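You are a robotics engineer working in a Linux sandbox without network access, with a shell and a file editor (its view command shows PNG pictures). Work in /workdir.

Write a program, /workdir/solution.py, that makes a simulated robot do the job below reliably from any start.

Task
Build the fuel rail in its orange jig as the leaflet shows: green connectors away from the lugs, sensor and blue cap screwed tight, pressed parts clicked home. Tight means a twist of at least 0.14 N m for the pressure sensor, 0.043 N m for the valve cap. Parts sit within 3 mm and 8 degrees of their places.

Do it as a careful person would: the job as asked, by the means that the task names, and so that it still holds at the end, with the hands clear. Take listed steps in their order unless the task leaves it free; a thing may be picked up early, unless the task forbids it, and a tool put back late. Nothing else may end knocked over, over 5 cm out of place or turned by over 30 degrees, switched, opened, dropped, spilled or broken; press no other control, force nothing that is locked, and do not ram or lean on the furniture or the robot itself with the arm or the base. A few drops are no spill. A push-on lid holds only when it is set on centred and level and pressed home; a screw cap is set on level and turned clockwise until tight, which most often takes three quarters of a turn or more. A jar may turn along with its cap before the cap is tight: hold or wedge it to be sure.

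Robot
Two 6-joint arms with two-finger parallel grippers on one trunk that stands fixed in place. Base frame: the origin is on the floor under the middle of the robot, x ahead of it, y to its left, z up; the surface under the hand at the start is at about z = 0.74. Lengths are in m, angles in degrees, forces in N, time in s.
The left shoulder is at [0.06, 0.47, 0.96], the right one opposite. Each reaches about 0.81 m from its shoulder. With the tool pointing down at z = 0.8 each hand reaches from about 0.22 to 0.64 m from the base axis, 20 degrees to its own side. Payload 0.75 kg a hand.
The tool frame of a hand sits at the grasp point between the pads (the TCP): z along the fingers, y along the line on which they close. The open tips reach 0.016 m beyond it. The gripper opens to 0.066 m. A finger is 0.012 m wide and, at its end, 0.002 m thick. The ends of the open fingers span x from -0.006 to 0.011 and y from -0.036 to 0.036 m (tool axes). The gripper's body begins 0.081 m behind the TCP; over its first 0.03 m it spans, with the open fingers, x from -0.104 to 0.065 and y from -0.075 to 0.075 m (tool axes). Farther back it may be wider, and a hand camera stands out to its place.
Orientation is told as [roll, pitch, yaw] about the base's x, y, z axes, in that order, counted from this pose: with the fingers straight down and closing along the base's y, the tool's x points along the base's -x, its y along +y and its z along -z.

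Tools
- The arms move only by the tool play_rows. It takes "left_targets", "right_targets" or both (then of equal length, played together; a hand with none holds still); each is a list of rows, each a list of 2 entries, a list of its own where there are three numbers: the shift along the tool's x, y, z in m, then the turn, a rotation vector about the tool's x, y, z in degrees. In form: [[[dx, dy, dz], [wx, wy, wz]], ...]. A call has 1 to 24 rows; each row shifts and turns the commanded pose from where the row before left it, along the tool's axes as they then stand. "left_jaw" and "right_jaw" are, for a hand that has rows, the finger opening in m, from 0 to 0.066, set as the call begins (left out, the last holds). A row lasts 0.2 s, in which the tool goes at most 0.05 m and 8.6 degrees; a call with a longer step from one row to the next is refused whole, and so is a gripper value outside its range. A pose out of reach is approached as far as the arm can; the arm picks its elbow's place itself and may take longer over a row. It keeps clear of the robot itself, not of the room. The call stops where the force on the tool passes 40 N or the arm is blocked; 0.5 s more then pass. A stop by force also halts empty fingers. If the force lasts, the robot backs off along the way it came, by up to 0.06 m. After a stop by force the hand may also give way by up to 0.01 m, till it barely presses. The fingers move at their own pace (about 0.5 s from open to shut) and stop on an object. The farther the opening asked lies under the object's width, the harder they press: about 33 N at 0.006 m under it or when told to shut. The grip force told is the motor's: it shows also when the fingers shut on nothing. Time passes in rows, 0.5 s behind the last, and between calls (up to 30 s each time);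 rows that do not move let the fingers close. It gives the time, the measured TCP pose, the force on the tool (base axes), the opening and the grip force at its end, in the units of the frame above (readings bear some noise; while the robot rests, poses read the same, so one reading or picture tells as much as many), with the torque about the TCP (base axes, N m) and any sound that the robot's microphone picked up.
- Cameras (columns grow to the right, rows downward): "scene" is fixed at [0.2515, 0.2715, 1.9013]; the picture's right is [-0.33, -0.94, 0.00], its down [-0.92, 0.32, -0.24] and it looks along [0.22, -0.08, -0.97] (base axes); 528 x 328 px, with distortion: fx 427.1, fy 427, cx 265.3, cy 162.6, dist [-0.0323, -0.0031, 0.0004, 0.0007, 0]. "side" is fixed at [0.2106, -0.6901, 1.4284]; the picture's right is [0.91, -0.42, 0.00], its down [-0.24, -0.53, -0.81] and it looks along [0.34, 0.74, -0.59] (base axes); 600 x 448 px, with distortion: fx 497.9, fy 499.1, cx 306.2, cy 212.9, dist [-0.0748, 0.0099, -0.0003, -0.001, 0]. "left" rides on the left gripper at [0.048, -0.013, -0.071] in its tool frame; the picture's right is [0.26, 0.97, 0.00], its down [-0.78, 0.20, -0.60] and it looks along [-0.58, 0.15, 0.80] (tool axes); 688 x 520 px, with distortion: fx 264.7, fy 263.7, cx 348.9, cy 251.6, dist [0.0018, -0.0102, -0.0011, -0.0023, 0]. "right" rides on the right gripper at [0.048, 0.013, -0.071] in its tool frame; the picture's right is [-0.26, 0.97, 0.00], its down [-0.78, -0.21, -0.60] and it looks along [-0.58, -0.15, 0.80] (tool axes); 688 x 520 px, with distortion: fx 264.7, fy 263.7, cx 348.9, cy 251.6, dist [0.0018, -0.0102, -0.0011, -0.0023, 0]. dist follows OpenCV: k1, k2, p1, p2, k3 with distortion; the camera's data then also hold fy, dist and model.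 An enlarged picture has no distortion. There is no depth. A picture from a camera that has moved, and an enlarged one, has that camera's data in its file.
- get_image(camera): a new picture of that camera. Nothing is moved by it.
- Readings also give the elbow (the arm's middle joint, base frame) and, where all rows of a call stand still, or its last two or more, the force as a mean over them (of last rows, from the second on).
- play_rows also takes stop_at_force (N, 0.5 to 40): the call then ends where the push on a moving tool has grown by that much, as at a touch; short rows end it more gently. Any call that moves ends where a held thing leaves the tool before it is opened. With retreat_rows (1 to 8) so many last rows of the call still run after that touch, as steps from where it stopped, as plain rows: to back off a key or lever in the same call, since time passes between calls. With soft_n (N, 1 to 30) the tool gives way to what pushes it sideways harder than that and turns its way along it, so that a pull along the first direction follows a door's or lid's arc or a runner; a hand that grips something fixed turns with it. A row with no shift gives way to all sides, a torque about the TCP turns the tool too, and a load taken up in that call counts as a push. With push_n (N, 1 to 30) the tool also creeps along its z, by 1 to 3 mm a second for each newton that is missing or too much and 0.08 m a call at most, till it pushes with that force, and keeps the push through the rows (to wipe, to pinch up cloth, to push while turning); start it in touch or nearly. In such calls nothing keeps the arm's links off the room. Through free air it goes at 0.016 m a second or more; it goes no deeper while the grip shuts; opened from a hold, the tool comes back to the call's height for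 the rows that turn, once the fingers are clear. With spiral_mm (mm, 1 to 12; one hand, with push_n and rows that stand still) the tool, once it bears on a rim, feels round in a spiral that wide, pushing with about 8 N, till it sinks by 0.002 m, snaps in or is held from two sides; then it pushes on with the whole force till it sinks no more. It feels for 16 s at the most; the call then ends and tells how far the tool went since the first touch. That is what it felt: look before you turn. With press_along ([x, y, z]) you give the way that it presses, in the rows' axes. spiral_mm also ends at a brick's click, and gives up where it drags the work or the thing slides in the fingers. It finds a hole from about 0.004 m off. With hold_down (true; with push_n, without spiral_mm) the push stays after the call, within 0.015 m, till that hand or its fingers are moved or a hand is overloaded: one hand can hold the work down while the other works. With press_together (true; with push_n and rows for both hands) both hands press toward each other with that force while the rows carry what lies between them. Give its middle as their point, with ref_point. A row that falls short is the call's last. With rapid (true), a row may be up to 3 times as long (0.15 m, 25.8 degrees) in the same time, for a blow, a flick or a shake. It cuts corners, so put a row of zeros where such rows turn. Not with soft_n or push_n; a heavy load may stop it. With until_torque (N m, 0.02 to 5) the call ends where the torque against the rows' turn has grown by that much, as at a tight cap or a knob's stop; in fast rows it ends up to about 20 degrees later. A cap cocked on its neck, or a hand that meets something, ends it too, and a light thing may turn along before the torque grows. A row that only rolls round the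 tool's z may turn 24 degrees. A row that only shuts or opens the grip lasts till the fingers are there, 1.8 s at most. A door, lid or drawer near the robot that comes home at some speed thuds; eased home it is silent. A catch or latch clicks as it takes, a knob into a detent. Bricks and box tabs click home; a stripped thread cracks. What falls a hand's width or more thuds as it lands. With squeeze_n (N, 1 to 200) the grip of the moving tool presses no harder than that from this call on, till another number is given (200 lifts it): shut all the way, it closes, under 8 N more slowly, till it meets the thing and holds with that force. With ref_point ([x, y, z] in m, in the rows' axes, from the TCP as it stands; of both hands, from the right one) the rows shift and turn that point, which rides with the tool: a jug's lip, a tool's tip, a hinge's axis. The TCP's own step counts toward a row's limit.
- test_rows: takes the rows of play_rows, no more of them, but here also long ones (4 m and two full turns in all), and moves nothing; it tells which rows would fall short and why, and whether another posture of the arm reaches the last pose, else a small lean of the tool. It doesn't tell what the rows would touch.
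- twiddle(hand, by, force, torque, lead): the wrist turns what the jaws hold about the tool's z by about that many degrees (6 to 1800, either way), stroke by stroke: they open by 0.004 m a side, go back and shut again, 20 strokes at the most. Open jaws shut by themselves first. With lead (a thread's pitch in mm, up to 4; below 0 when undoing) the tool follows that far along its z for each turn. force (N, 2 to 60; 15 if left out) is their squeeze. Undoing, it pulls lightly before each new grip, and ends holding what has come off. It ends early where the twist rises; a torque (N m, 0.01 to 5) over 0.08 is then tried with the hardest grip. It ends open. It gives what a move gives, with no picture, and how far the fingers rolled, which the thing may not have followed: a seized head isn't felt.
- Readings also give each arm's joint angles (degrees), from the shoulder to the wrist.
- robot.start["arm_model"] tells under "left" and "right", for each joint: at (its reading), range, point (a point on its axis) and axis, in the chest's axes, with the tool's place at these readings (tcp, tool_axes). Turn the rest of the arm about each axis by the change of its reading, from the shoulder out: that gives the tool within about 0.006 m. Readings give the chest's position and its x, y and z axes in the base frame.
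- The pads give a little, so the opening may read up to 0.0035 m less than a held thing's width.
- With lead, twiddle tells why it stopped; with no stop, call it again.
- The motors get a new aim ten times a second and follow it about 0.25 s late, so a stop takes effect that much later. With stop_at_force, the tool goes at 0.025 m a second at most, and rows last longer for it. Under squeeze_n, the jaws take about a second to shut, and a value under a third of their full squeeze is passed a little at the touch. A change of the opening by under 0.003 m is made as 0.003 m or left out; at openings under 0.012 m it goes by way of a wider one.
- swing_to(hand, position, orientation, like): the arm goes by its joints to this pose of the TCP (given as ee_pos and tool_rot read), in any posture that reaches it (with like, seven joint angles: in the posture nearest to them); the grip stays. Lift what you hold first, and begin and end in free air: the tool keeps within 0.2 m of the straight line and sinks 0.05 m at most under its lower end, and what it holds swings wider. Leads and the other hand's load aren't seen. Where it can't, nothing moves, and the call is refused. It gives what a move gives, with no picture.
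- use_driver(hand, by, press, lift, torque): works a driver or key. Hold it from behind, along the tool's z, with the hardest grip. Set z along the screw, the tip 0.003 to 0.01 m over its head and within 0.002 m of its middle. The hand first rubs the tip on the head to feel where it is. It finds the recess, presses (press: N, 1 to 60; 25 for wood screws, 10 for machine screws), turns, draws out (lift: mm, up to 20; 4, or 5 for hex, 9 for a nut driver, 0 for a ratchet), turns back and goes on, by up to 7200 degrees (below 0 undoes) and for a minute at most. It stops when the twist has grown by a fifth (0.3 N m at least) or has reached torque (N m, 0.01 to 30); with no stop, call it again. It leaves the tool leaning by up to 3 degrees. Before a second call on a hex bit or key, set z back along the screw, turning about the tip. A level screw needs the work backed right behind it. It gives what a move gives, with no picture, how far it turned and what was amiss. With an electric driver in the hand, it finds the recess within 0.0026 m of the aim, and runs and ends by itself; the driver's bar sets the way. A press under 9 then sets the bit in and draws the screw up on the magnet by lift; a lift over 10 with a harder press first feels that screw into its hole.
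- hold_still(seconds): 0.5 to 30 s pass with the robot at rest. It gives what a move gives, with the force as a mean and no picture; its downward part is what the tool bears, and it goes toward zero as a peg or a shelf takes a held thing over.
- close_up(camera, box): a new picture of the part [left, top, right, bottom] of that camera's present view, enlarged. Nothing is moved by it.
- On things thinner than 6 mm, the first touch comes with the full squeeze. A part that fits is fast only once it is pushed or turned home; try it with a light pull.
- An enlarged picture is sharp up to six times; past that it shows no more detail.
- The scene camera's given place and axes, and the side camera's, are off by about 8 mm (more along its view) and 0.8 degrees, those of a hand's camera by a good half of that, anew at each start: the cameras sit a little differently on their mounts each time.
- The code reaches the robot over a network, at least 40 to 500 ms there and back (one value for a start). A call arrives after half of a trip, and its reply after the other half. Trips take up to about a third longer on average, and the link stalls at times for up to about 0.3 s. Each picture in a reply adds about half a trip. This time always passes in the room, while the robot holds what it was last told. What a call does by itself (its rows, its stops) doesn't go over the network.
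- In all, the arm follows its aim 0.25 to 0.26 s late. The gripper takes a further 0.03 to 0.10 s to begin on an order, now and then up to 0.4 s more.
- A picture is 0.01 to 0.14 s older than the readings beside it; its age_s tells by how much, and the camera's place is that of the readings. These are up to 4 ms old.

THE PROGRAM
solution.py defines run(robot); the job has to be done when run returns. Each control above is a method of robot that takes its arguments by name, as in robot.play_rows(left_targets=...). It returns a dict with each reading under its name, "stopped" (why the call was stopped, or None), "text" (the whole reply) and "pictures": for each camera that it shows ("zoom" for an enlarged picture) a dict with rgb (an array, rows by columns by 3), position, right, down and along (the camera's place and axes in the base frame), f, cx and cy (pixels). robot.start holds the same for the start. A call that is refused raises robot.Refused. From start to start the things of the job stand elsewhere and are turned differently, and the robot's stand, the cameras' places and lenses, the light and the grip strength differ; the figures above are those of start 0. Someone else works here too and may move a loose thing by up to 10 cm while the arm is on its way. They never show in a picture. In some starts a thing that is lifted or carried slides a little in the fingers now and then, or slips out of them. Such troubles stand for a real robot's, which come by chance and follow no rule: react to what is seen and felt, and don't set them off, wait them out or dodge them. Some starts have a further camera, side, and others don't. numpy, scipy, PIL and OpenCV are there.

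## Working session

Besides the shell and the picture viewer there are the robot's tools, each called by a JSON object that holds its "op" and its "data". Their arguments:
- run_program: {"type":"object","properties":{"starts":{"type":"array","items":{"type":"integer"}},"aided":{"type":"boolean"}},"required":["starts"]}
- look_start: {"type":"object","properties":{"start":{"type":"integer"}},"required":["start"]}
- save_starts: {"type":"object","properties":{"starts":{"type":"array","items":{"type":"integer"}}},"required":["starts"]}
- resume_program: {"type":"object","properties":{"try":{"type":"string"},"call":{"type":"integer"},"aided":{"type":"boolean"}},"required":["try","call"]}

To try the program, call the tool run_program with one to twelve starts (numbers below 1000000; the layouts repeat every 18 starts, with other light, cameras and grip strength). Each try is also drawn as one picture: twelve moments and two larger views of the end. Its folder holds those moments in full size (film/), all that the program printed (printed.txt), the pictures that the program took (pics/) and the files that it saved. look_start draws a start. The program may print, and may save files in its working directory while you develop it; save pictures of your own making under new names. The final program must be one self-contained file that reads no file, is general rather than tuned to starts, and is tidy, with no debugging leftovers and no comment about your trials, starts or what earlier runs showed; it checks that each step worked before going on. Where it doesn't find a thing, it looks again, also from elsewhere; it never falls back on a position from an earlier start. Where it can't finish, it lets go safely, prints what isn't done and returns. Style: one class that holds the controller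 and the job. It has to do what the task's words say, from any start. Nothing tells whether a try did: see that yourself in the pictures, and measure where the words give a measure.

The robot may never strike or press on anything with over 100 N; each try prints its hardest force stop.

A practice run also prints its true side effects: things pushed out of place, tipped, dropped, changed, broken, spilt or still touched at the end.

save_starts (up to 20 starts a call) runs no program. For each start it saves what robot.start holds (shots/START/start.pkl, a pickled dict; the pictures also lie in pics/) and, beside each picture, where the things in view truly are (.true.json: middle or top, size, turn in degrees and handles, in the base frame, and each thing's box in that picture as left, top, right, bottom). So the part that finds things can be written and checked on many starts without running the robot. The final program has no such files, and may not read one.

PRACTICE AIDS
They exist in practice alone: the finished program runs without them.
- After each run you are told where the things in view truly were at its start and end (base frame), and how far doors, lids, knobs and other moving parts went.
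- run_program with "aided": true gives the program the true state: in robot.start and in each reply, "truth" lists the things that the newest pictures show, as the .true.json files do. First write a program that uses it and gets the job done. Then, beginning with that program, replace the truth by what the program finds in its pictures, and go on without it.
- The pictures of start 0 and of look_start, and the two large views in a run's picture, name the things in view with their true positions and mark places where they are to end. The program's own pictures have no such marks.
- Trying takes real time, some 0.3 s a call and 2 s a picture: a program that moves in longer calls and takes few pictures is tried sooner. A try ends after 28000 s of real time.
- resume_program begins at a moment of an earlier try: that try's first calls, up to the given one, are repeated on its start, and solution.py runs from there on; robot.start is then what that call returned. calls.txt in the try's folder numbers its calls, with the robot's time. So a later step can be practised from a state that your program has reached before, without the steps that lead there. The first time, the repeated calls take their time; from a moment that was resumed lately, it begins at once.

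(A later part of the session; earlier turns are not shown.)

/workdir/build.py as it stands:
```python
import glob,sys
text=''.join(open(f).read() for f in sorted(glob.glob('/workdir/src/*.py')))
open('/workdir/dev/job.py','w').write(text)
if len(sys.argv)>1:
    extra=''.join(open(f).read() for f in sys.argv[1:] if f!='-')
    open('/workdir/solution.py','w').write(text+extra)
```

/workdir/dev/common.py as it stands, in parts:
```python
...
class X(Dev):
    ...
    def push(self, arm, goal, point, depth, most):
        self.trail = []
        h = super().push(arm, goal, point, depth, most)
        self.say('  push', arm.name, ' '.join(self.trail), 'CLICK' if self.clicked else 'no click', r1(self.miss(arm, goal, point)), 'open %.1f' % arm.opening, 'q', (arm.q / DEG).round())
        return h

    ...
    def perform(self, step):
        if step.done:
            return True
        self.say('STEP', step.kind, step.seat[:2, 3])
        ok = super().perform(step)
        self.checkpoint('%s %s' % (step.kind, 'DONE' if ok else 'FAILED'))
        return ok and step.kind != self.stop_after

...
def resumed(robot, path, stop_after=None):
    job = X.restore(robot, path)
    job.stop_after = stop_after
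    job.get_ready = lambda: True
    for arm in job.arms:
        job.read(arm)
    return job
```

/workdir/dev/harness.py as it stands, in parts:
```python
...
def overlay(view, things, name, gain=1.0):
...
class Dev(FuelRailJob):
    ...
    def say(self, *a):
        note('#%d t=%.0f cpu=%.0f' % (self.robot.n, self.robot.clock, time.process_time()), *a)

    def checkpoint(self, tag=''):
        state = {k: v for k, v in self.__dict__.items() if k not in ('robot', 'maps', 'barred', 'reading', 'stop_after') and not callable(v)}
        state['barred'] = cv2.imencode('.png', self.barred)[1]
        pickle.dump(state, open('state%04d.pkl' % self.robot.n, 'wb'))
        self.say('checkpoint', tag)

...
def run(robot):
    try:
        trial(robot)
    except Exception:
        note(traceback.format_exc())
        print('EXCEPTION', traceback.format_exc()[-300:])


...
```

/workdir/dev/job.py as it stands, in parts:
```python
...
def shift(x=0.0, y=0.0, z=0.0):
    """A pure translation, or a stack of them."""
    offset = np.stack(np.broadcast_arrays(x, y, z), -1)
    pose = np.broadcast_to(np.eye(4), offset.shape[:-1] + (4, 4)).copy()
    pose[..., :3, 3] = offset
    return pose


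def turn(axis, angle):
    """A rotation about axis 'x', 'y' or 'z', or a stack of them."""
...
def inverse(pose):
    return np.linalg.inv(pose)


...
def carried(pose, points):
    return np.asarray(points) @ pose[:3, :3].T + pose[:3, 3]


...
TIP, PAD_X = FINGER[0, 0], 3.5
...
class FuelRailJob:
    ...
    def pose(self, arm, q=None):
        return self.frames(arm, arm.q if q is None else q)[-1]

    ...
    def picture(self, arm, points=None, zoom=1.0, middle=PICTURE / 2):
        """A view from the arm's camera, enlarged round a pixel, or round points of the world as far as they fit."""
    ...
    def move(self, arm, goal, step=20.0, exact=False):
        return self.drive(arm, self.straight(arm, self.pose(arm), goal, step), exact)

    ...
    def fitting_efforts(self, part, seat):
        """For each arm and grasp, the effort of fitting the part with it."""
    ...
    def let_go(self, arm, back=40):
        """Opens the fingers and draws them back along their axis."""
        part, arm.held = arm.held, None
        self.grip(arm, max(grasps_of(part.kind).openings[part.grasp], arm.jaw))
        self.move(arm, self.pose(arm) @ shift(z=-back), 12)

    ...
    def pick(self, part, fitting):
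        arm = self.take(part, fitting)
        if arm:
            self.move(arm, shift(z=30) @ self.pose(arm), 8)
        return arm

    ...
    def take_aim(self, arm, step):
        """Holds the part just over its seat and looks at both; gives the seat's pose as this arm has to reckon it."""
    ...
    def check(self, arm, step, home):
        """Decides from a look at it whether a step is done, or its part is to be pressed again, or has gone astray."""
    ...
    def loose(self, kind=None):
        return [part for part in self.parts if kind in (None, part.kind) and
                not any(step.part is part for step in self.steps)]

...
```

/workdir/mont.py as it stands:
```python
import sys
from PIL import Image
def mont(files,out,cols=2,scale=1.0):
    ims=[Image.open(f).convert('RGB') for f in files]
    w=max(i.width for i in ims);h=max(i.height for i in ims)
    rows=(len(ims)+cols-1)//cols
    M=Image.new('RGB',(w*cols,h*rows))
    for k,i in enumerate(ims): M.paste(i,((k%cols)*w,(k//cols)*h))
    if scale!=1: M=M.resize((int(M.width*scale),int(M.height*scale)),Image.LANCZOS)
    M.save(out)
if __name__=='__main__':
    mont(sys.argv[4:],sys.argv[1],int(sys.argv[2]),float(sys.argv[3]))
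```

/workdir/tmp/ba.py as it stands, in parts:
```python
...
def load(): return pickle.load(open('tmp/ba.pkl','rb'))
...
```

```bash
cd /workdir; cut -c1-260 runs/031_start0/log.txt
```

```text
#586 t=1211 cpu=1   follow rail f0586_67.jpg merit 0.75 [0.3 0.6 0. ] [-0.  -0.1  0. ]
#586 t=1211 cpu=1   follow bush f0586_68.jpg merit 0.82 [-0.2 -0.3 -0.8] [ 0.4 -0.  -0.5]
#586 t=1211 cpu=1   inspect (array([-0.2, -0.2,  1.2]), array([ 0.4, -0. ]))
#586 t=1211 cpu=1 True
#586 t=1211 cpu=1 STEP bush [93. 26.]
   #601 play_rows: heard: snap
#603 t=1246 cpu=1   push right at [ 0.1 -1.4  1.4] 3:1.4 5:1.0 7:0.7 9:0.8 12:0.7 15:0.7 18:0.7 21:0.7 24:0.1 CLICK [-0.9  0.1  0.5] open 65.9 q [ 45.  56.  53.  13.  45. -27.]
#605 t=1248 cpu=2   follow rail f0605_69.jpg merit 0.81 [-0.1 -0.   0.2] [-0.  -0.1 -0. ]
#605 t=1248 cpu=2   follow bush f0605_70.jpg merit 0.84 [ 0.4 -0.  -1.6] [-0.3  0.2 -0.1]
#605 t=1248 cpu=2   inspect (array([ 0.2, -0.3, -0.3]), array([ 0.2, -0. ]))
#605 t=1248 cpu=2 checkpoint bush DONE
#605 t=1248 cpu=2 STEP injector [-139.5    0. ]
#605 t=1248 cpu=8 take injector [ 105.1 -147.2    8.6] tilt 90
#607 t=1260 cpu=8   follow injector f0607_71.jpg merit 0.78 [-1.  -2.5 -0.3] [-0.5 -0.6 -1.8]
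#610 t=1266 cpu=8   close_on right w 16.7 end 1 lean -100 open 15.4 [-0.2  2.2] q [  59.   52.   66.   -7.   58. -129.]
#611 t=1268 cpu=9 meeting cost 2.2 fitting 0.1
#616 t=1286 cpu=9   follow injector f0616_72.jpg merit 0.76 [ 0.3 -0.1  0. ] [0.6 0.4 0.3]
#619 t=1292 cpu=9   close_on left w 15.6 end 0 lean 0 open 14.1 [ 0.2 -0.5] q [ 42.  47.  57.  46.  57. -35.]
#621 t=1297 cpu=9 handed [True, False] [14.1, 25.6]
#624 t=1306 cpu=9   follow injector f0624_73.jpg merit 0.81 [-0.1 -0.2  0.2] [-0.6 -1.  -0.8]
#624 t=1306 cpu=10   follow rail f0624_74.jpg merit 0.76 [0.3 0.6 0. ] [ 0.  0. -0.]
   #633 play_rows: heard: snap
#634 t=1322 cpu=10   push left at [-0.5  0.3 11.2] 3:8.1 3:5.9 3:2.8 3:1.0 3:0.8 5:0.6 7:-0.2 CLICK [ 0.  -0.9  0. ] open 14.1 q [ 29.  37.  76.  -3.  68. -33.]
#637 t=1325 cpu=10   follow rail f0637_75.jpg merit 0.64 [0.4 0.6 0.1] [0.1 0.  0. ]
#637 t=1325 cpu=10   follow injector f0637_76.jpg merit 0.76 [-0.   0.   0.3] [ 0.1 -0.  -0.2]
#637 t=1325 cpu=10   inspect (array([0. , 0.1, 0.3]), array([ 0.1, -0.2]))
#637 t=1325 cpu=10 checkpoint injector DONE
```

```bash
cd /workdir; cat > dev/exp10.py <<'E'


def trial(robot):
    resumed(robot, '/workdir/runs/031_start0/state0637.pkl', 'ring').run()
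E
sed -i 's/^            s.done, s.part = o.done, getattr(o, .part., None)$/            s.done, s.part = o.done, getattr(o, "part", None)/' dev/harness.py; python3 build.py dev/harness.py dev/common.py dev/exp10.py
```

```text
(no output)
```

{"op": "resume_program", "data": {"try": "031_start0", "call": 637}}

```text
start 0: the program ran to its end; ended at 1800 s after 228 calls; force stops 0; side effects: none; picture: runs/032_start0/film.png
truly, at the start (base frame, m): fuel rail middle [0.651, 0.078, 0.769], turned -92.0 degrees; cushion ring middle [0.419, 0.633, 0.745], turned -69.0 degrees; nozzle cap middle [0.299, 0.193, 0.749], turned 174.0 degrees; cushion ring middle [0.304, 0.501, 0.745], turned -59.0 degrees; nozzle cap middle [0.716, 0.389, 0.749], turned -104.0 degrees; cushion ring middle [0.407, 0.381, 0.745], turned 162.0 degrees; nozzle cap middle [0.467, 0.475, 0.749], turned -146.0 degrees; cushion ring middle [0.358, 0.268, 0.745], turned 109.0 degrees; nozzle cap middle [0.678, 0.458, 0.749], turned 116.0 degrees; fuel injector middle [0.4, 0.186, 0.748], turned 147.0 degrees; fuel injector middle [0.495, 0.054, 0.756], turned 116.0 degrees; fuel injector middle [0.597, 0.461, 0.748], turned 35.0 degrees; fuel injector middle [0.419, 0.126, 0.748], turned -84.0 degrees; pressure sensor middle [0.621, -0.342, 0.752], turned -95.0 degrees; pulse damper middle [0.577, 0.14, 0.756], turned -104.0 degrees; mounting bush middle [0.612, -0.294, 0.749], turned -178.0 degrees
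truly, at the end (base frame, m): fuel rail middle [0.519, 0.1, 0.795], turned -90.0 degrees; cushion ring middle [0.419, 0.632, 0.745], turned -63.0 degrees; nozzle cap middle [0.299, 0.193, 0.749], turned 174.0 degrees; cushion ring middle [0.304, 0.501, 0.745], turned -59.0 degrees; nozzle cap middle [0.716, 0.389, 0.749], turned -104.0 degrees; cushion ring middle [0.408, 0.381, 0.745], turned 160.0 degrees; nozzle cap middle [0.467, 0.475, 0.749], turned -146.0 degrees; cushion ring middle [0.36, 0.27, 0.745], turned 104.0 degrees; nozzle cap middle [0.678, 0.458, 0.749], turned 116.0 degrees; fuel injector middle [0.496, 0.053, 0.826], turned -90.0 degrees; fuel injector middle [0.496, 0.239, 0.826], turned -90.0 degrees; fuel injector middle [0.496, 0.146, 0.826], turned -89.0 degrees; fuel injector middle [0.496, -0.04, 0.826], turned -89.0 degrees; pressure sensor middle [0.505, 0.1, 0.808], turned 157.0 degrees; pulse damper middle [0.505, 0.007, 0.801], turned -75.0 degrees; mounting bush middle [0.531, 0.193, 0.779], turned -171.0 degrees
Not done: ring, ring, ring, ring, nozzle cap, nozzle cap, nozzle cap, nozzle cap.
```

```bash
cd /workdir; cut -c1-260 runs/032_start0/log.txt
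```

```text
#637 t=0 cpu=1 STEP injector [-46.5   0. ]
#637 t=0 cpu=8 take injector [-387.4   62.1    8.8] tilt 91
#639 t=1337 cpu=9   follow injector f0639_77.jpg merit 0.81 [-0.  -0.2  0.2] [-0.7 -1.7 -0.7]
#642 t=1343 cpu=9   close_on left w 15.6 end 0 lean 90 open 14.1 [ 0.5 -0.5] q [  3.  52.  65.  -1.  64. -55.]
#646 t=1354 cpu=11   follow injector f0646_78.jpg merit 0.81 [-0.3 -0.4 -0.2] [0.1 0.3 0.3]
#650 t=1362 cpu=11 put down True [  69.7 -195.5    8.6]
#650 t=1362 cpu=12 take injector [  69.7 -195.5    8.6] tilt 90
#655 t=1377 cpu=12   follow injector f0655_79.jpg merit 0.78 [-1.4  0.3 -0.1] [-0.1 -0.6  0.3]
#658 t=1383 cpu=12   close_on right w 16.7 end 1 lean -100 open 15.4 [-0.3  2.8] q [ 64.  62.  46.  -7.  80. -58.]
#659 t=1385 cpu=12 meeting cost 2.2 fitting 0.1
#665 t=1402 cpu=13   follow injector f0665_80.jpg merit 0.79 [0.2 0.5 1.7] [-0.3 -1.4  1. ]
#668 t=1408 cpu=13   close_on left w 15.6 end 0 lean 0 open 14.1 [-1.1  0.3] q [ 73.  31.  85. -59.  37.  74.]
#670 t=1413 cpu=13 handed [True, False] [14.1, 25.6]
#673 t=1422 cpu=13   follow injector f0673_81.jpg merit 0.71 [-0.5  0.2 -0.1] [0.1 1.  5.1]
#673 t=1422 cpu=13   follow rail f0673_82.jpg merit 0.74 [0.5 0.4 0.2] [ 0.1 -0.1  0. ]
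#675 t=1425 cpu=13   follow injector f0675_83.jpg merit 0.77 [-0.1 -0.1 -0. ] [-0.2  0.5  1.2]
#675 t=1425 cpu=14   follow rail f0675_84.jpg merit 0.77 [0.4 0.6 0.1] [ 0.1 -0.1  0.1]
   #682 play_rows: heard: snap
#683 t=1437 cpu=14   push left at [ 0.5  0.  11.6] 3:8.3 3:4.2 3:1.2 3:0.8 5:-0.2 CLICK [-0.8 -0.5  0. ] open 14.1 q [ 37.  47.  57.  -1.  75. -63.]
#686 t=1440 cpu=14   follow rail f0686_85.jpg merit 0.76 [0.6 0.6 0.2] [ 0.  -0.1  0. ]
#686 t=1440 cpu=14   follow injector f0686_86.jpg merit 0.73 [ 0.1 -0.   0.3] [-0.   0.   0.4]
#686 t=1440 cpu=14   inspect (array([-0. , -0.1,  0.3]), array([0. , 0.4]))
#686 t=1440 cpu=14 checkpoint injector DONE
#686 t=1440 cpu=14 STEP injector [46.5  0. ]
#686 t=1440 cpu=15 take injector [ -47.5 -118.1    8. ] tilt 90
#689 t=1450 cpu=15   follow injector f0689_87.jpg merit 0.66 [-0.2 -0.7  0. ] [ 2.3 -1.  -0. ]
#692 t=1456 cpu=15   close_on left w 15.6 end 0 lean 90 open 14.1 [ 0.5 -0.5] q [39. 36. 97. -2. 44. 92.]
#695 t=1462 cpu=17   follow injector f0695_88.jpg merit 0.75 [0.  0.1 0.3] [-0.8  0.7 -0.2]
#699 t=1470 cpu=17 put down True [   0.8 -213.2    8.6]
#699 t=1470 cpu=17 take injector [   0.8 -213.2    8.6] tilt 90
#703 t=1483 cpu=18   follow injector f0703_89.jpg merit 0.73 [ 0.1 -0.5 -0.1] [ 0.4 -0.6  0. ]
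#706 t=1489 cpu=18   close_on right w 16.7 end 1 lean 110 open 15.4 [1.3 1. ] q [69. 58. 54. -8. 52. 29.]
#707 t=1491 cpu=18 meeting cost 5.1 fitting 2.5
#711 t=1501 cpu=18   follow injector f0711_90.jpg merit 0.73 [ 0.8  0.4 -0.7] [ 0.1 -0.8 -0.3]
#714 t=1507 cpu=18   close_on left w 15.6 end 0 lean 10 open 14.1 [ 0.5 -0.2] q [ 28.  45.  69.  58. 101. -83.]
#716 t=1512 cpu=18 handed [True, False] [14.1, 25.6]
#720 t=1523 cpu=19   follow injector f0720_91.jpg merit 0.81 [-0.1 -0.2 -0.3] [-0.4 -0.4 -0.1]
#720 t=1523 cpu=19   follow rail f0720_92.jpg merit 0.77 [0.4 0.6 0.1] [ 0. -0.  0.]
   #732 play_rows: heard: snap
#733 t=1544 cpu=19   push left at [ 1.4  1.9 14.1] 3:7.8 3:3.9 3:2.1 3:1.4 5:1.3 7:1.2 9:1.3 12:1.4 15:1.3 18:0.2 CLICK [-0.4 -0.6  0.3] open 14.1 q [44. 55. 41. -2. 74. -4.]
#736 t=1546 cpu=19   follow rail f0736_93.jpg merit 0.78 [0.  0.6 0. ] [ 0. -0.  0.]
#736 t=1546 cpu=19   follow injector f0736_94.jpg merit 0.76 [ 0.  -0.1  0.4] [0.1 0.  0.1]
#736 t=1546 cpu=19   inspect (array([-0. ,  0. ,  0.4]), array([0.1, 0.1]))
#736 t=1546 cpu=19 checkpoint injector DONE
#736 t=1546 cpu=19 STEP injector [139.5   0. ]
#736 t=1546 cpu=20 take injector [-39.7 -48.1   8.7] tilt 91
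#738 t=1552 cpu=20   follow injector f0738_95.jpg merit 0.76 [-0.1  0.3  0.1] [-0.3 -0.2  0.1]
#741 t=1559 cpu=20   close_on left w 16.7 end 1 lean -70 open 15.4 [0.3 0.6] q [ 44.  36. 103. -23.  19.  69.]
#742 t=1561 cpu=21 meeting cost 5.4 fitting 4.1
#746 t=1572 cpu=21   follow injector f0746_96.jpg merit 0.77 [0.7 0.1 0.9] [-0.5 -0.1  0.1]
#749 t=1578 cpu=21   close_on right w 15.6 end 0 lean 20 open 14.4 [-1.2 -1. ] q [ 63.  18.  95.  -5.  42. -55.]
#751 t=1582 cpu=21 handed [False, True] [22.4, 14.1]
#754 t=1592 cpu=21   follow injector f0754_97.jpg merit 0.84 [ 0.3  0.5 -1. ] [ 1.7 -1.4  1.2]
#754 t=1592 cpu=21   follow rail f0754_98.jpg merit 0.74 [-0.2  0.4  0.2] [0.1 0.  0.1]
   #761 play_rows: heard: snap
#762 t=1605 cpu=21   push right at [-0.5 -0.7 12.7] 3:12.0 5:5.7 5:2.0 5:1.3 7:0.4 CLICK [-0.2  0.4  0.4] open 14.1 q [45. 51. 52. -7. 63. 34.]
#765 t=1608 cpu=21   follow rail f0765_99.jpg merit 0.72 [-0.   0.2  0.2] [0.1 0.  0.1]
#765 t=1608 cpu=22   follow injector f0765_100.jpg merit 0.78 [ 0.1 -0.1  0.5] [-0.  -0.2  1. ]
#765 t=1608 cpu=22   inspect (array([ 0.1, -0.1,  0.5]), array([0.2, 1. ]))
#765 t=1608 cpu=22 checkpoint injector DONE
#765 t=1608 cpu=22 STEP ring [-139.5    0. ]
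#765 t=1608 cpu=23 take ring [-168.1 -146.3   -0.2] tilt 0
#768 t=1620 cpu=23   follow ring f0768_101.jpg merit 0.82 [-0.2 -0.1  0.1] [0.1 0.  0. ]
#773 t=1629 cpu=24   close_on left w 21.0 end 0 lean 0 open 29.8 FAILED q [ 34.  21. 117.  -1.  42.  16.]
#773 t=1629 cpu=24 take ring [-168.2 -146.4   -0.1] tilt 0
#775 t=1631 cpu=24   follow ring f0775_102.jpg merit 0.82 [-1.1  0.8  0.1] [0.1 0.  0. ]
#780 t=1641 cpu=24   close_on left w 21.0 end 0 lean 0 open 29.8 FAILED q [ 34.  21. 117.  -1.  42.  16.]
#780 t=1641 cpu=25 take ring [-280.5  -98.3    0.2] tilt 0
#782 t=1644 cpu=25   follow ring f0782_103.jpg merit 0.82 [-0.2  0.   0. ] [ 0.1  0.  -0. ]
#787 t=1654 cpu=25   close_on left w 21.0 end 0 lean 0 open 29.8 FAILED q [ 15.  20. 118.  -2.  42.  12.]
#787 t=1654 cpu=25 take ring [-280.7  -98.3    0.2] tilt 0
#789 t=1656 cpu=26   follow ring f0789_104.jpg merit 0.82 [0.3 1.  0. ] [ 0.1  0.  -0. ]
#794 t=1665 cpu=26   close_on left w 21.0 end 0 lean 0 open 29.8 FAILED q [ 15.  21. 117.  -2.  42.  13.]
#794 t=1665 cpu=26 take ring [-169.3 -145.6   -0. ] tilt 0
#796 t=1668 cpu=26   follow ring f0796_105.jpg merit 0.82 [0.1 0.4 0.1] [0.1 0.  0. ]
#801 t=1677 cpu=26   close_on left w 21.0 end 0 lean 0 open 29.8 FAILED q [ 34.  21. 117.  -2.  42.  17.]
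#801 t=1677 cpu=27 take ring [-532.8  -86.3    0.1] tilt 0
#803 t=1682 cpu=27   follow ring f0803_106.jpg merit 0.81 [-0.1  0.1  0.1] [ 0.   0.1 -0. ]
#808 t=1691 cpu=27   close_on left w 21.0 end 0 lean 0 open 30.4 FAILED q [-24.  25. 109.  -2.  46.  18.]
#808 t=1691 cpu=28 take ring [-280.4  -97.3    0.3] tilt 0
#810 t=1695 cpu=28   follow ring f0810_107.jpg merit 0.82 [-0.4  0.2  0. ] [ 0.1  0.  -0. ]
#815 t=1704 cpu=28   close_on left w 21.0 end 0 lean 0 open 29.8 FAILED q [ 15.  20. 118.  -2.  42.  12.]
#815 t=1704 cpu=28 take ring [-532.9  -86.2    0.2] tilt 0
#817 t=1708 cpu=29   follow ring f0817_108.jpg merit 0.81 [ 0.5 -0.1  0.1] [ 0.  0. -0.]
#822 t=1718 cpu=29   close_on left w 21.0 end 0 lean 0 open 30.4 FAILED q [-24.  25. 109.  -2.  46.  18.]
#822 t=1718 cpu=29 take ring [-169.2 -145.2    0. ] tilt 0
#824 t=1722 cpu=29   follow ring f0824_109.jpg merit 0.83 [-1.2  0.1  0. ] [0.1 0.  0. ]
#829 t=1731 cpu=29   close_on left w 21.0 end 0 lean 0 open 29.4 FAILED q [ 34.  21. 117.  -2.  42.  16.]
#829 t=1731 cpu=30 take ring [-532.4  -86.3    0.3] tilt 0
#831 t=1735 cpu=30   follow ring f0831_110.jpg merit 0.82 [-0.5  0.6  0. ] [ 0.  0. -0.]
#836 t=1745 cpu=30   close_on left w 21.0 end 0 lean 0 open 30.4 FAILED q [-24.  25. 109.  -2.  46.  18.]
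#836 t=1745 cpu=31 take ring [-280.8  -97.1    0.3] tilt 0
#838 t=1748 cpu=31   follow ring f0838_111.jpg merit 0.82 [-0.2  0.2  0. ] [ 0.1  0.  -0. ]
#843 t=1758 cpu=31   close_on left w 21.0 end 0 lean 0 open 29.8 FAILED q [ 15.  20. 117.  -2.  42.  12.]
#843 t=1758 cpu=31 take ring [-170.4 -145.1    0.1] tilt 0
#845 t=1760 cpu=32   follow ring f0845_112.jpg merit 0.81 [0.4 0.4 0. ] [0.1 0.  0. ]
#850 t=1770 cpu=32   close_on left w 21.0 end 0 lean 0 open 29.4 FAILED q [ 34.  20. 117.  -2.  42.  17.]
#850 t=1770 cpu=32 take ring [-532.9  -85.8    0.3] tilt 0
#852 t=1774 cpu=32   follow ring f0852_113.jpg merit 0.82 [0.6 0.3 0.1] [ 0.   0.1 -0. ]
#857 t=1783 cpu=33   close_on left w 21.0 end 0 lean 0 open 30.4 FAILED q [-24.  25. 109.  -2.  46.  18.]
#857 t=1783 cpu=33 take ring [-281.   -96.9    0.3] tilt 0
#859 t=1787 cpu=33   follow ring f0859_114.jpg merit 0.83 [ 0.1 -0.3  0. ] [ 0.  0. -0.]
#864 t=1796 cpu=33   close_on left w 21.0 end 0 lean 0 open 29.8 FAILED q [ 15.  20. 118.  -2.  42.  12.]
#864 t=1796 cpu=33 checkpoint ring FAILED
```

```bash
cd /workdir; cat > dev/exp10.py <<'E'


def trial(robot):
    job = resumed(robot, '/workdir/runs/032_start0/state0765.pkl', 'ring')
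    grip = job.grip

    def gentle(arm, opening, **options):
        if opening == 0:
            for n in (2, 4, 8, 14, 200, 4):
                grip(arm, 0.0, squeeze_n=n)
                v = job.picture(arm, carried(job.pose(arm), (PAD_X, 0, 11)), 3)
                overlay(v, [], 'g%d_%d.jpg' % (job.robot.n, n))
                job.say(n, arm.opening, job.reading[arm.name + '_finger_force'])
        else:
            grip(arm, opening, **options)
    job.grip = gentle
    step = job.steps[11]
    arm = job.pick(job.loose('ring')[3], job.fitting_efforts(job.loose('ring')[0], step.seat))
    job.grip = grip
    if arm:
        job.checkpoint('ring held')
        seat = job.take_aim(arm, step)
        job.checkpoint('ring aimed')
        job.push(arm, seat @ inverse(arm.held.in_hand), arm.held.in_hand[:3, 3], step.depth, 12)
        v = job.picture(arm, carried(job.pose(arm), (PAD_X, 0, 11)), 3)
        overlay(v, [], 'pushed.jpg')
        job.checkpoint('ring pushed')
E
python3 build.py dev/harness.py dev/common.py dev/exp10.py
```

```text
(no output)
```

{"op": "resume_program", "data": {"try": "032_start0", "call": 765}}

```text
start 0: the program ran to its end; ended at 1647 s after 35 calls; force stops 1, the hardest at 40 N; side effects: rail ring3 is still touched; picture: runs/033_start0/film.png
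truly, at the start (base frame, m): fuel rail middle [0.651, 0.078, 0.769], turned -92.0 degrees; cushion ring middle [0.419, 0.633, 0.745], turned -69.0 degrees; nozzle cap middle [0.299, 0.193, 0.749], turned 174.0 degrees; cushion ring middle [0.304, 0.501, 0.745], turned -59.0 degrees; nozzle cap middle [0.716, 0.389, 0.749], turned -104.0 degrees; cushion ring middle [0.407, 0.381, 0.745], turned 162.0 degrees; nozzle cap middle [0.467, 0.475, 0.749], turned -146.0 degrees; cushion ring middle [0.358, 0.268, 0.745], turned 109.0 degrees; nozzle cap middle [0.678, 0.458, 0.749], turned 116.0 degrees; fuel injector middle [0.4, 0.186, 0.748], turned 147.0 degrees; fuel injector middle [0.495, 0.054, 0.756], turned 116.0 degrees; fuel injector middle [0.597, 0.461, 0.748], turned 35.0 degrees; fuel injector middle [0.419, 0.126, 0.748], turned -84.0 degrees; pressure sensor middle [0.621, -0.342, 0.752], turned -95.0 degrees; pulse damper middle [0.577, 0.14, 0.756], turned -104.0 degrees; mounting bush middle [0.612, -0.294, 0.749], turned -178.0 degrees
truly, at the end (base frame, m): fuel rail middle [0.519, 0.1, 0.795], turned -90.0 degrees; cushion ring middle [0.419, 0.633, 0.745], turned -69.0 degrees; nozzle cap middle [0.299, 0.193, 0.749], turned 174.0 degrees; cushion ring middle [0.304, 0.501, 0.745], turned -59.0 degrees; nozzle cap middle [0.716, 0.389, 0.749], turned -104.0 degrees; cushion ring middle [0.505, 0.239, 0.847], turned 163.0 degrees; nozzle cap middle [0.467, 0.475, 0.749], turned -146.0 degrees; cushion ring middle [0.358, 0.268, 0.745], turned 109.0 degrees; nozzle cap middle [0.678, 0.458, 0.749], turned 116.0 degrees; fuel injector middle [0.496, 0.053, 0.826], turned -87.0 degrees; fuel injector middle [0.496, 0.239, 0.826], turned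 -90.0 degrees; fuel injector middle [0.287, -0.042, 0.748], turned 41.0 degrees; fuel injector middle [0.496, -0.04, 0.826], turned -88.0 degrees; pressure sensor middle [0.505, 0.1, 0.808], turned 157.0 degrees; pulse damper middle [0.505, 0.007, 0.801], turned -75.0 degrees; mounting bush middle [0.531, 0.193, 0.779], turned -171.0 degrees
```

```bash
cd /workdir; cut -c1-260 runs/033_start0/log.txt; cd runs/033_start0; python3 ../../mont.py ../../tmp/m.png 3 0.6 g*.jpg $(ls f*.jpg | tail -2) pushed.jpg
```

```text
#765 t=0 cpu=1 take ring [-280.5  -98.3    0.2] tilt 0
#768 t=1600 cpu=1   follow ring f0768_101.jpg merit 0.83 [-0.3 -0.1  0. ] [ 0.1  0.  -0. ]
#772 t=1607 cpu=1 2 18.9 4.2
#774 t=1609 cpu=1 4 18.9 4.0
#776 t=1611 cpu=1 8 18.2 5.8
#778 t=1614 cpu=2 14 16.6 11.9
#780 t=1616 cpu=2 200 13.4 33.0
#782 t=1618 cpu=2 4 17.6 5.9
#782 t=1618 cpu=2   close_on left w 21.0 end 0 lean 0 open 17.6 [-0.7  0. ] q [ 15.  26. 118.  -2.  36.  12.]
#783 t=1620 cpu=2 checkpoint ring held
#785 t=1624 cpu=2   follow ring f0785_102.jpg merit 0.54 [-0.3  0.2 -1.7] [-0.1 -0.9  0.1]
#785 t=1624 cpu=2   follow injector f0785_103.jpg merit 0.77 [0.1 0.2 0.1] [-0.  -0.1 -0.2]
#785 t=1624 cpu=2 checkpoint ring aimed
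#799 t=1646 cpu=2   push left at [ 0.1  0.2 26. ] 3:21.5 3:20.1 3:18.1 3:17.4 5:16.0 5:11.5 5:8.0 5:3.9 5:-0.3 5:-2.6 5:-4.7 no click [-0.2 -0.7 -4.9] open 20.2 q [28. 36. 75. -3. 69. 40.]
#800 t=1646 cpu=2 checkpoint ring pushed
```

View /workdir/tmp/m.png

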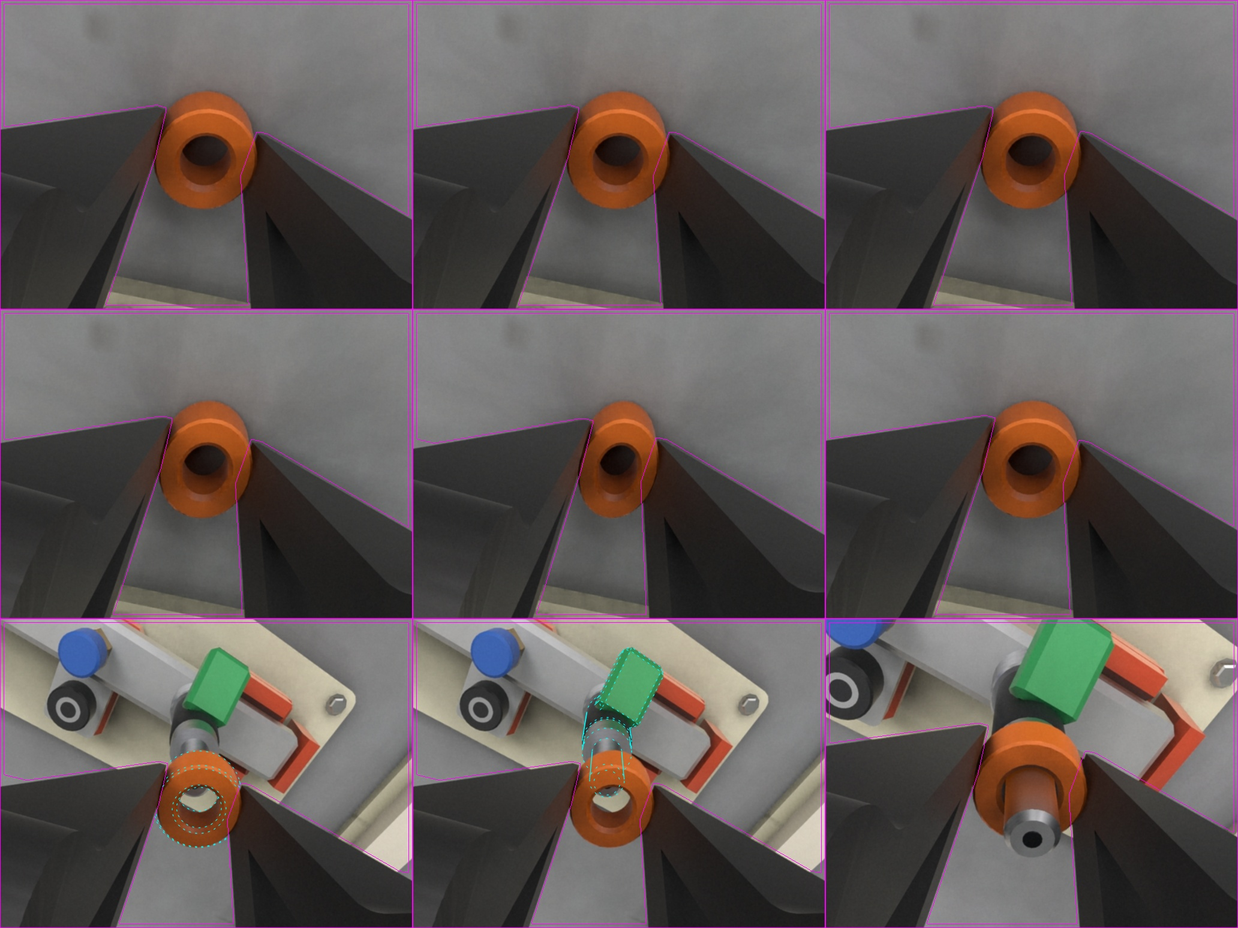

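```bash
cd /workdir; cat > dev/exp10.py <<'E'


def trial(robot):
    job = resumed(robot, '/workdir/runs/033_start0/state0800.pkl', 'nozzle cap')
    step = job.steps[11]
    arm = job.arms[0]
    part = arm.held
    seat = job.pose(arm) @ part.in_hand
    seat = shift(*seat[:2, 3], step.seat[2, 3]) @ turn('z', np.arctan2(seat[1, 0], seat[0, 0]))
    job.grip(arm, 28)
    job.move(arm, shift(z=8) @ seat @ inverse(part.in_hand), 3, True)
    job.move(arm, seat @ inverse(part.in_hand), 3, True)
    job.grip(arm, 0, squeeze_n=200)
    job.say(arm.opening)
    job.push(arm, seat @ inverse(arm.held.in_hand), arm.held.in_hand[:3, 3], step.depth, 30)
    v = job.picture(arm, carried(job.pose(arm), (PAD_X, 0, 11)), 3)
    overlay(v, [], 'pushed.jpg')
    step.part, part.pose = part, seat
    job.let_go(arm, 35)
    job.check(arm, step, True)
    job.perform(job.steps[15])
E
python3 build.py dev/harness.py dev/common.py dev/exp10.py
```

```text
(no output)
```

{"op": "resume_program", "data": {"try": "033_start0", "call": 800}}

```text
start 0: the program ran to its end; ended at 1919 s after 178 calls; force stops 4, the hardest at 41 N; side effects: none; picture: runs/034_start0/film.png
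truly, at the start (base frame, m): fuel rail middle [0.651, 0.078, 0.769], turned -92.0 degrees; cushion ring middle [0.419, 0.633, 0.745], turned -69.0 degrees; nozzle cap middle [0.299, 0.193, 0.749], turned 174.0 degrees; cushion ring middle [0.304, 0.501, 0.745], turned -59.0 degrees; nozzle cap middle [0.716, 0.389, 0.749], turned -104.0 degrees; cushion ring middle [0.407, 0.381, 0.745], turned 162.0 degrees; nozzle cap middle [0.467, 0.475, 0.749], turned -146.0 degrees; cushion ring middle [0.358, 0.268, 0.745], turned 109.0 degrees; nozzle cap middle [0.678, 0.458, 0.749], turned 116.0 degrees; fuel injector middle [0.4, 0.186, 0.748], turned 147.0 degrees; fuel injector middle [0.495, 0.054, 0.756], turned 116.0 degrees; fuel injector middle [0.597, 0.461, 0.748], turned 35.0 degrees; fuel injector middle [0.419, 0.126, 0.748], turned -84.0 degrees; pressure sensor middle [0.621, -0.342, 0.752], turned -95.0 degrees; pulse damper middle [0.577, 0.14, 0.756], turned -104.0 degrees; mounting bush middle [0.612, -0.294, 0.749], turned -178.0 degrees
truly, at the end (base frame, m): fuel rail middle [0.519, 0.1, 0.795], turned -90.0 degrees; cushion ring middle [0.419, 0.633, 0.745], turned -69.0 degrees; nozzle cap middle [0.299, 0.193, 0.749], turned 174.0 degrees; cushion ring middle [0.304, 0.501, 0.745], turned -59.0 degrees; nozzle cap middle [0.716, 0.389, 0.749], turned -104.0 degrees; cushion ring middle [0.506, 0.24, 0.847], turned 157.0 degrees; nozzle cap middle [0.506, 0.239, 0.861], turned -132.0 degrees; cushion ring middle [0.358, 0.268, 0.745], turned 109.0 degrees; nozzle cap middle [0.678, 0.458, 0.749], turned 116.0 degrees; fuel injector middle [0.496, 0.053, 0.826], turned -88.0 degrees; fuel injector middle [0.496, 0.239, 0.826], turned -90.0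 degrees; fuel injector middle [0.287, -0.042, 0.748], turned 41.0 degrees; fuel injector middle [0.496, -0.04, 0.826], turned -88.0 degrees; pressure sensor middle [0.505, 0.1, 0.808], turned 157.0 degrees; pulse damper middle [0.505, 0.007, 0.801], turned -76.0 degrees; mounting bush middle [0.531, 0.193, 0.779], turned -171.0 degrees
```

```bash
cd /workdir; cut -c1-260 runs/034_start0/log.txt; cd runs/034_start0; python3 ../../mont.py ../../tmp/m.png 3 0.6 pushed.jpg $(ls f*.jpg | head -8) 
```

```text
#806 t=1656 cpu=1 19.5
#818 t=1673 cpu=1   push left at [ 0.2 -0.3 -0.1] 3:-0.8 5:-0.8 7:-0.8 9:-0.9 12:-0.9 15:-0.9 18:-1.0 21:-1.2 24:-1.5 27:-2.6 27:-5.0 no click [-0.5  0.4 -4.9] open 19.5 q [28. 36. 75. -3. 69. 40.]
#822 t=1677 cpu=1   follow injector f0822_104.jpg merit 0.70 [0.2 0.5 0.1] [ 0.  -0.1 -0.2]
#822 t=1677 cpu=1   follow ring f0822_105.jpg merit 0.75 [-0.1  0.1  0.4] [-0.2 -0.1  1.3]
#822 t=1677 cpu=1   inspect (array([-0.1, -0.1,  0.4]), array([0.2, 0. ]))
#822 t=1677 cpu=1 STEP nozzle cap [-139.5    0. ]
#822 t=1677 cpu=2 take nozzle cap [-375.   -37.9    0.2] tilt 0
#824 t=1683 cpu=2   follow nozzle cap f0824_106.jpg merit 0.86 [-0.6  0.3 -0. ] [ 0.  0. -0.]
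#827 t=1689 cpu=3   close_on left w 14.8 end 0 lean 0 open 12.8 [-0.7 -0.7] q [ -0.  32. 106.  -2.  42.  12.]
#830 t=1695 cpu=3   follow nozzle cap f0830_107.jpg merit 0.85 [-0.   0.   0.1] [1.  0.3 0. ]
#830 t=1695 cpu=3   follow injector f0830_108.jpg merit 0.66 [0.2 0.3 0. ] [ 0.1 -0.1 -0.2]
#851 t=1728 cpu=3   push left at [-0.1  0.2 15.9] 3:13.0 3:8.8 3:5.7 3:3.9 3:1.8 3:-0.2 3:-0.1 5:-0.1 7:-0.1 9:-0.1 12:-0.2 15:-0.4 18:-1.4 21:-2.5 21:-2.6 24:-2.7 27:-3.2 30:-4.8 no click [ 0.2 -0.  -5.1] open 13.4 q [28. 36. 74. -1. 71. 39.]
#854 t=1730 cpu=3   follow injector f0854_109.jpg merit 0.80 [0.2 0.3 0. ] [-0.  -0.1 -0.3]
#854 t=1730 cpu=4   follow nozzle cap f0854_110.jpg merit 0.78 [0.1 0.4 3.6] [0.1 0.1 3.1]
#854 t=1730 cpu=4   inspect (array([ 0.1,  0.4, -1.3]), array([0.2, 0. ]))
#872 t=1759 cpu=4   push left at [ 0.9 -0.1 -0.4] 3:-0.4 5:-0.6 7:-0.6 9:-0.7 12:-0.8 15:-0.9 18:-0.9 21:-0.8 24:-0.9 27:-1.0 30:-1.0 33:-1.0 36:-1.1 no click [ 0.4  0.  -0.4] open 65.9 q [31. 39. 65. -2. 76. 38.]
#874 t=1761 cpu=4   follow injector f0874_111.jpg merit 0.82 [0.  0.2 0.1] [-0.1 -0.1 -0.2]
#874 t=1761 cpu=4   follow nozzle cap f0874_112.jpg merit 0.84 [-0.1 -0.3  1. ] [ 0.  -0.1 -1.3]
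#874 t=1761 cpu=4   inspect (array([ 0. ,  0.1, -0.3]), array([0.2, 0. ]))
   #888 play_rows: stopped in row 3 (left hand): the force on the tool passed its limit at 40 N (the readings are from after the stop); the commanded pose is now the measured one
#893 t=1791 cpu=5   push left at [ 0.5 -0.7 -0.7] 3:-0.9 5:-0.7 7:-0.9 9:-1.0 12:-1.0 15:-1.0 18:-1.0 21:-1.0 24:-1.1 27:-0.5 30:-1.2 33:-1.2 36:-1.2 no click [ 0.6 -0.2 -0.7] open 65.9 q [31. 38. 66. -1. 76. 35.]
#895 t=1793 cpu=5   follow injector f0895_113.jpg merit 0.81 [0.1 0.4 0.1] [-0.1 -0.1 -0.2]
#895 t=1793 cpu=5   follow nozzle cap f0895_114.jpg merit 0.84 [0.2 0.2 0.4] [-0.   0.   0.6]
#895 t=1793 cpu=5   inspect (array([0.2, 0.3, 0. ]), array([0.1, 0. ]))
   #910 play_rows: stopped in row 3 (left hand): the force on the tool passed its limit at 40 N (the readings are from after the stop); the commanded pose is now the measured one
#914 t=1823 cpu=5   push left at [-0.1  0.3 -0.5] 3:-0.5 5:-0.5 7:-0.4 9:-0.5 12:-0.7 15:-0.6 18:-0.8 21:-0.7 24:-0.8 27:-0.8 30:-0.2 33:-0.8 36:-1.0 no click [ 0.1  0.5 -0.4] open 65.9 q [31. 38. 66. -1. 76. 27.]
#916 t=1825 cpu=5   follow injector f0916_115.jpg merit 0.77 [0.3 0.3 0. ] [ 0.  -0.1 -0.2]
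#916 t=1825 cpu=5   follow nozzle cap f0916_116.jpg merit 0.85 [ 0.1  0.  -0. ] [-0.1  0.1 -0.2]
#916 t=1825 cpu=5   inspect (array([0.3, 0.3, 0. ]), array([0.1, 0. ]))
#934 t=1853 cpu=6   push left at [ 0.7  0.9 -0.9] 3:-1.0 5:-1.0 7:-1.0 9:-1.2 12:-1.2 15:-1.3 18:-1.4 21:-1.4 24:-1.3 27:-1.3 30:-1.3 33:-1.4 36:-1.4 no click [ 0.3  0.4 -0.8] open 65.9 q [25. 30. 81. -2. 69. 34.]
#936 t=1855 cpu=6   follow injector f0936_117.jpg merit 0.82 [0.1 0.4 0. ] [ 0.1 -0.2  0.2]
#936 t=1855 cpu=6   follow nozzle cap f0936_118.jpg merit 0.84 [ 0.  -0.1  0.2] [-0.   0.1  0.2]
#936 t=1855 cpu=6   inspect (array([0.3, 0.2, 0.2]), array([0.2, 0. ]))
   #952 play_rows: stopped in row 3 (left hand): the force on the tool passed its limit at 40 N (the readings are from after the stop); the commanded pose is now the measured one
#955 t=1885 cpu=7   push left at [-0.5 -0.2 -0.7] 3:-0.8 5:-1.0 7:-0.9 9:-0.9 12:-1.0 15:-1.1 18:-1.2 21:-1.2 24:-1.3 27:-1.3 30:-1.4 33:-0.6 36:-1.4 no click [-0.2  0.1 -0.7] open 65.9 q [25. 30. 81. -2. 69. 31.]
#957 t=1887 cpu=7   follow injector f0957_119.jpg merit 0.81 [ 0.4  0.1 -0. ] [ 0.2 -0.5  0.2]
#957 t=1887 cpu=7   follow nozzle cap f0957_120.jpg merit 0.83 [0.4 0.1 0.3] [-0.1  0.2  0.1]
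#957 t=1887 cpu=7   inspect (array([0.6, 0.3, 0.5]), array([0.4, 0. ]))
   #973 play_rows: stopped in row 3 (left hand): the force on the tool passed its limit at 41 N (the readings are from after the stop); the commanded pose is now the measured one
#976 t=1916 cpu=7   push left at [ 0.4 -0.3 -0.6] 3:-0.6 5:-0.9 7:-1.0 9:-1.0 12:-1.0 15:-1.1 18:-1.1 21:-1.1 24:-1.2 27:-1.3 30:-1.4 33:-0.5 36:-1.4 no click [ 0.4 -0.1 -0.5] open 65.9 q [25. 30. 80. -2. 70. 34.]
#978 t=1918 cpu=7   follow injector f0978_121.jpg merit 0.83 [0.2 0.5 0. ] [ 0.2 -0.2  0.1]
#978 t=1918 cpu=8   follow nozzle cap f0978_122.jpg merit 0.84 [-0.3  0.  -0. ] [-0.  -0.2  0. ]
#978 t=1918 cpu=8   inspect (array([0.4, 0.3, 0.5]), array([0.2, 0. ]))
#978 t=1918 cpu=8 checkpoint nozzle cap FAILED
```

View /workdir/tmp/m.png

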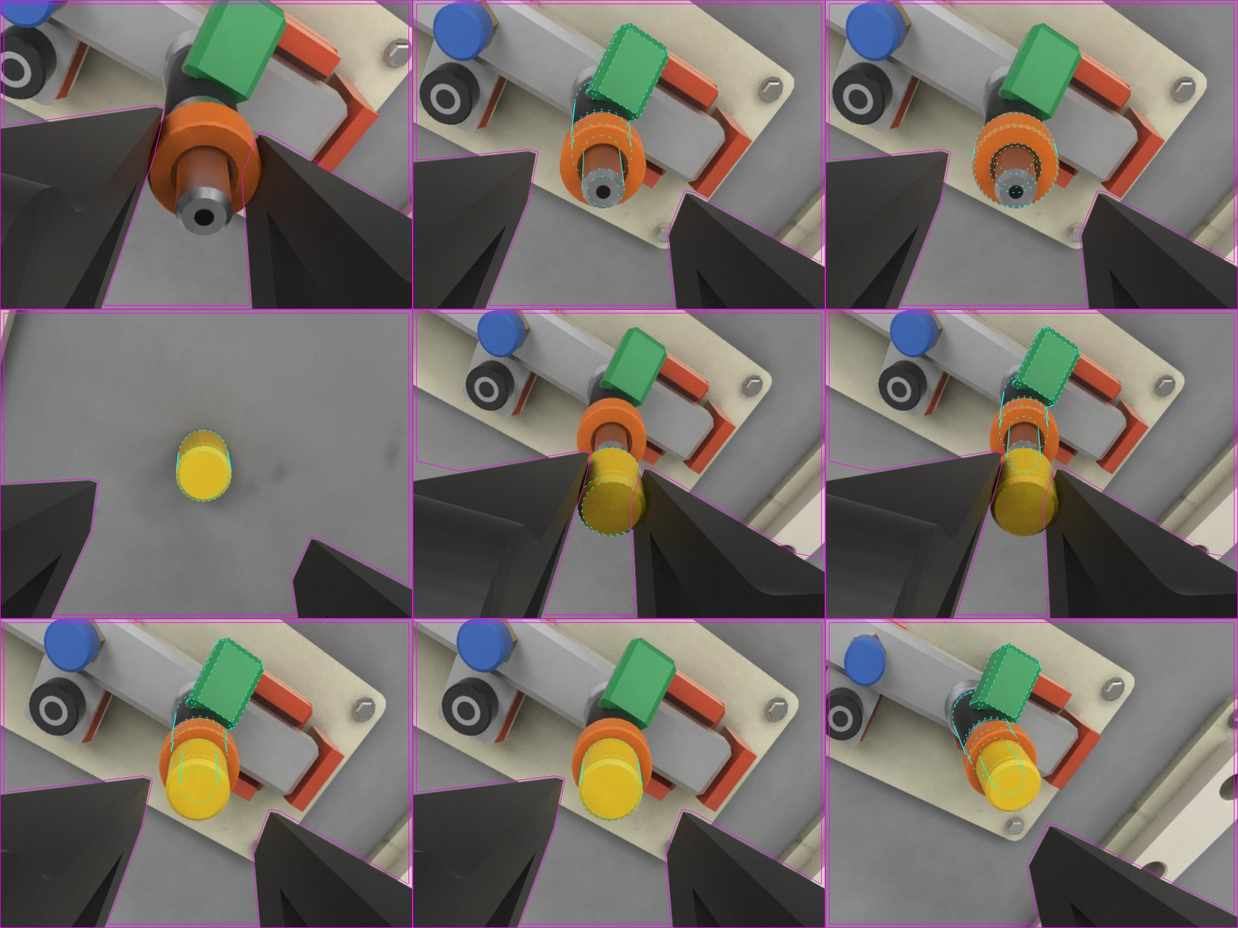

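```bash
cd /workdir; ls runs/034_start0/film; python3 -c "
from PIL import Image
print(Image.open('runs/034_start0/film.png').size)"; cat start0/pics/000_side.json | head -c 600; ls start0 start0/pics; python3 - <<'E'
import json
d=json.load(open('/workdir/shots/0/pics/000_scene.true.json')); print(d.keys()); print({k for t in d['things'] for k in t})
E
```

```text
00_1590s.png
01_1590s.png
02_1675s.png
03_1675s.png
04_1675s.png
05_1764s.png
06_1764s.png
07_1858s.png
08_1858s.png
09_1858s.png
10_1919s.png
11_1919s.png
(1280, 1000)
{"position": [0.2106, -0.6901, 1.4284], "right": [0.9089, -0.4169, 0.0], "down": [-0.2443, -0.5326, -0.8104], "along": [0.3379, 0.7366, -0.5859], "f": 497.9, "cx": 306.2, "cy": 212.9, "fy": 499.1, "dist": [-0.0748, 0.0099, -0.0003, -0.001, 0], "model": "radial", "age_s": 0.085}start0:
pics

start0/pics:
000_left.json
000_left.png
000_right.json
000_right.png
000_scene.json
000_scene.png
000_side.json
000_side.png
dict_keys(['time_s', 'things'])
{'box', 'tilt', 'centre', 'name', 'yaw', 'foot_top_z', 'size'}
```

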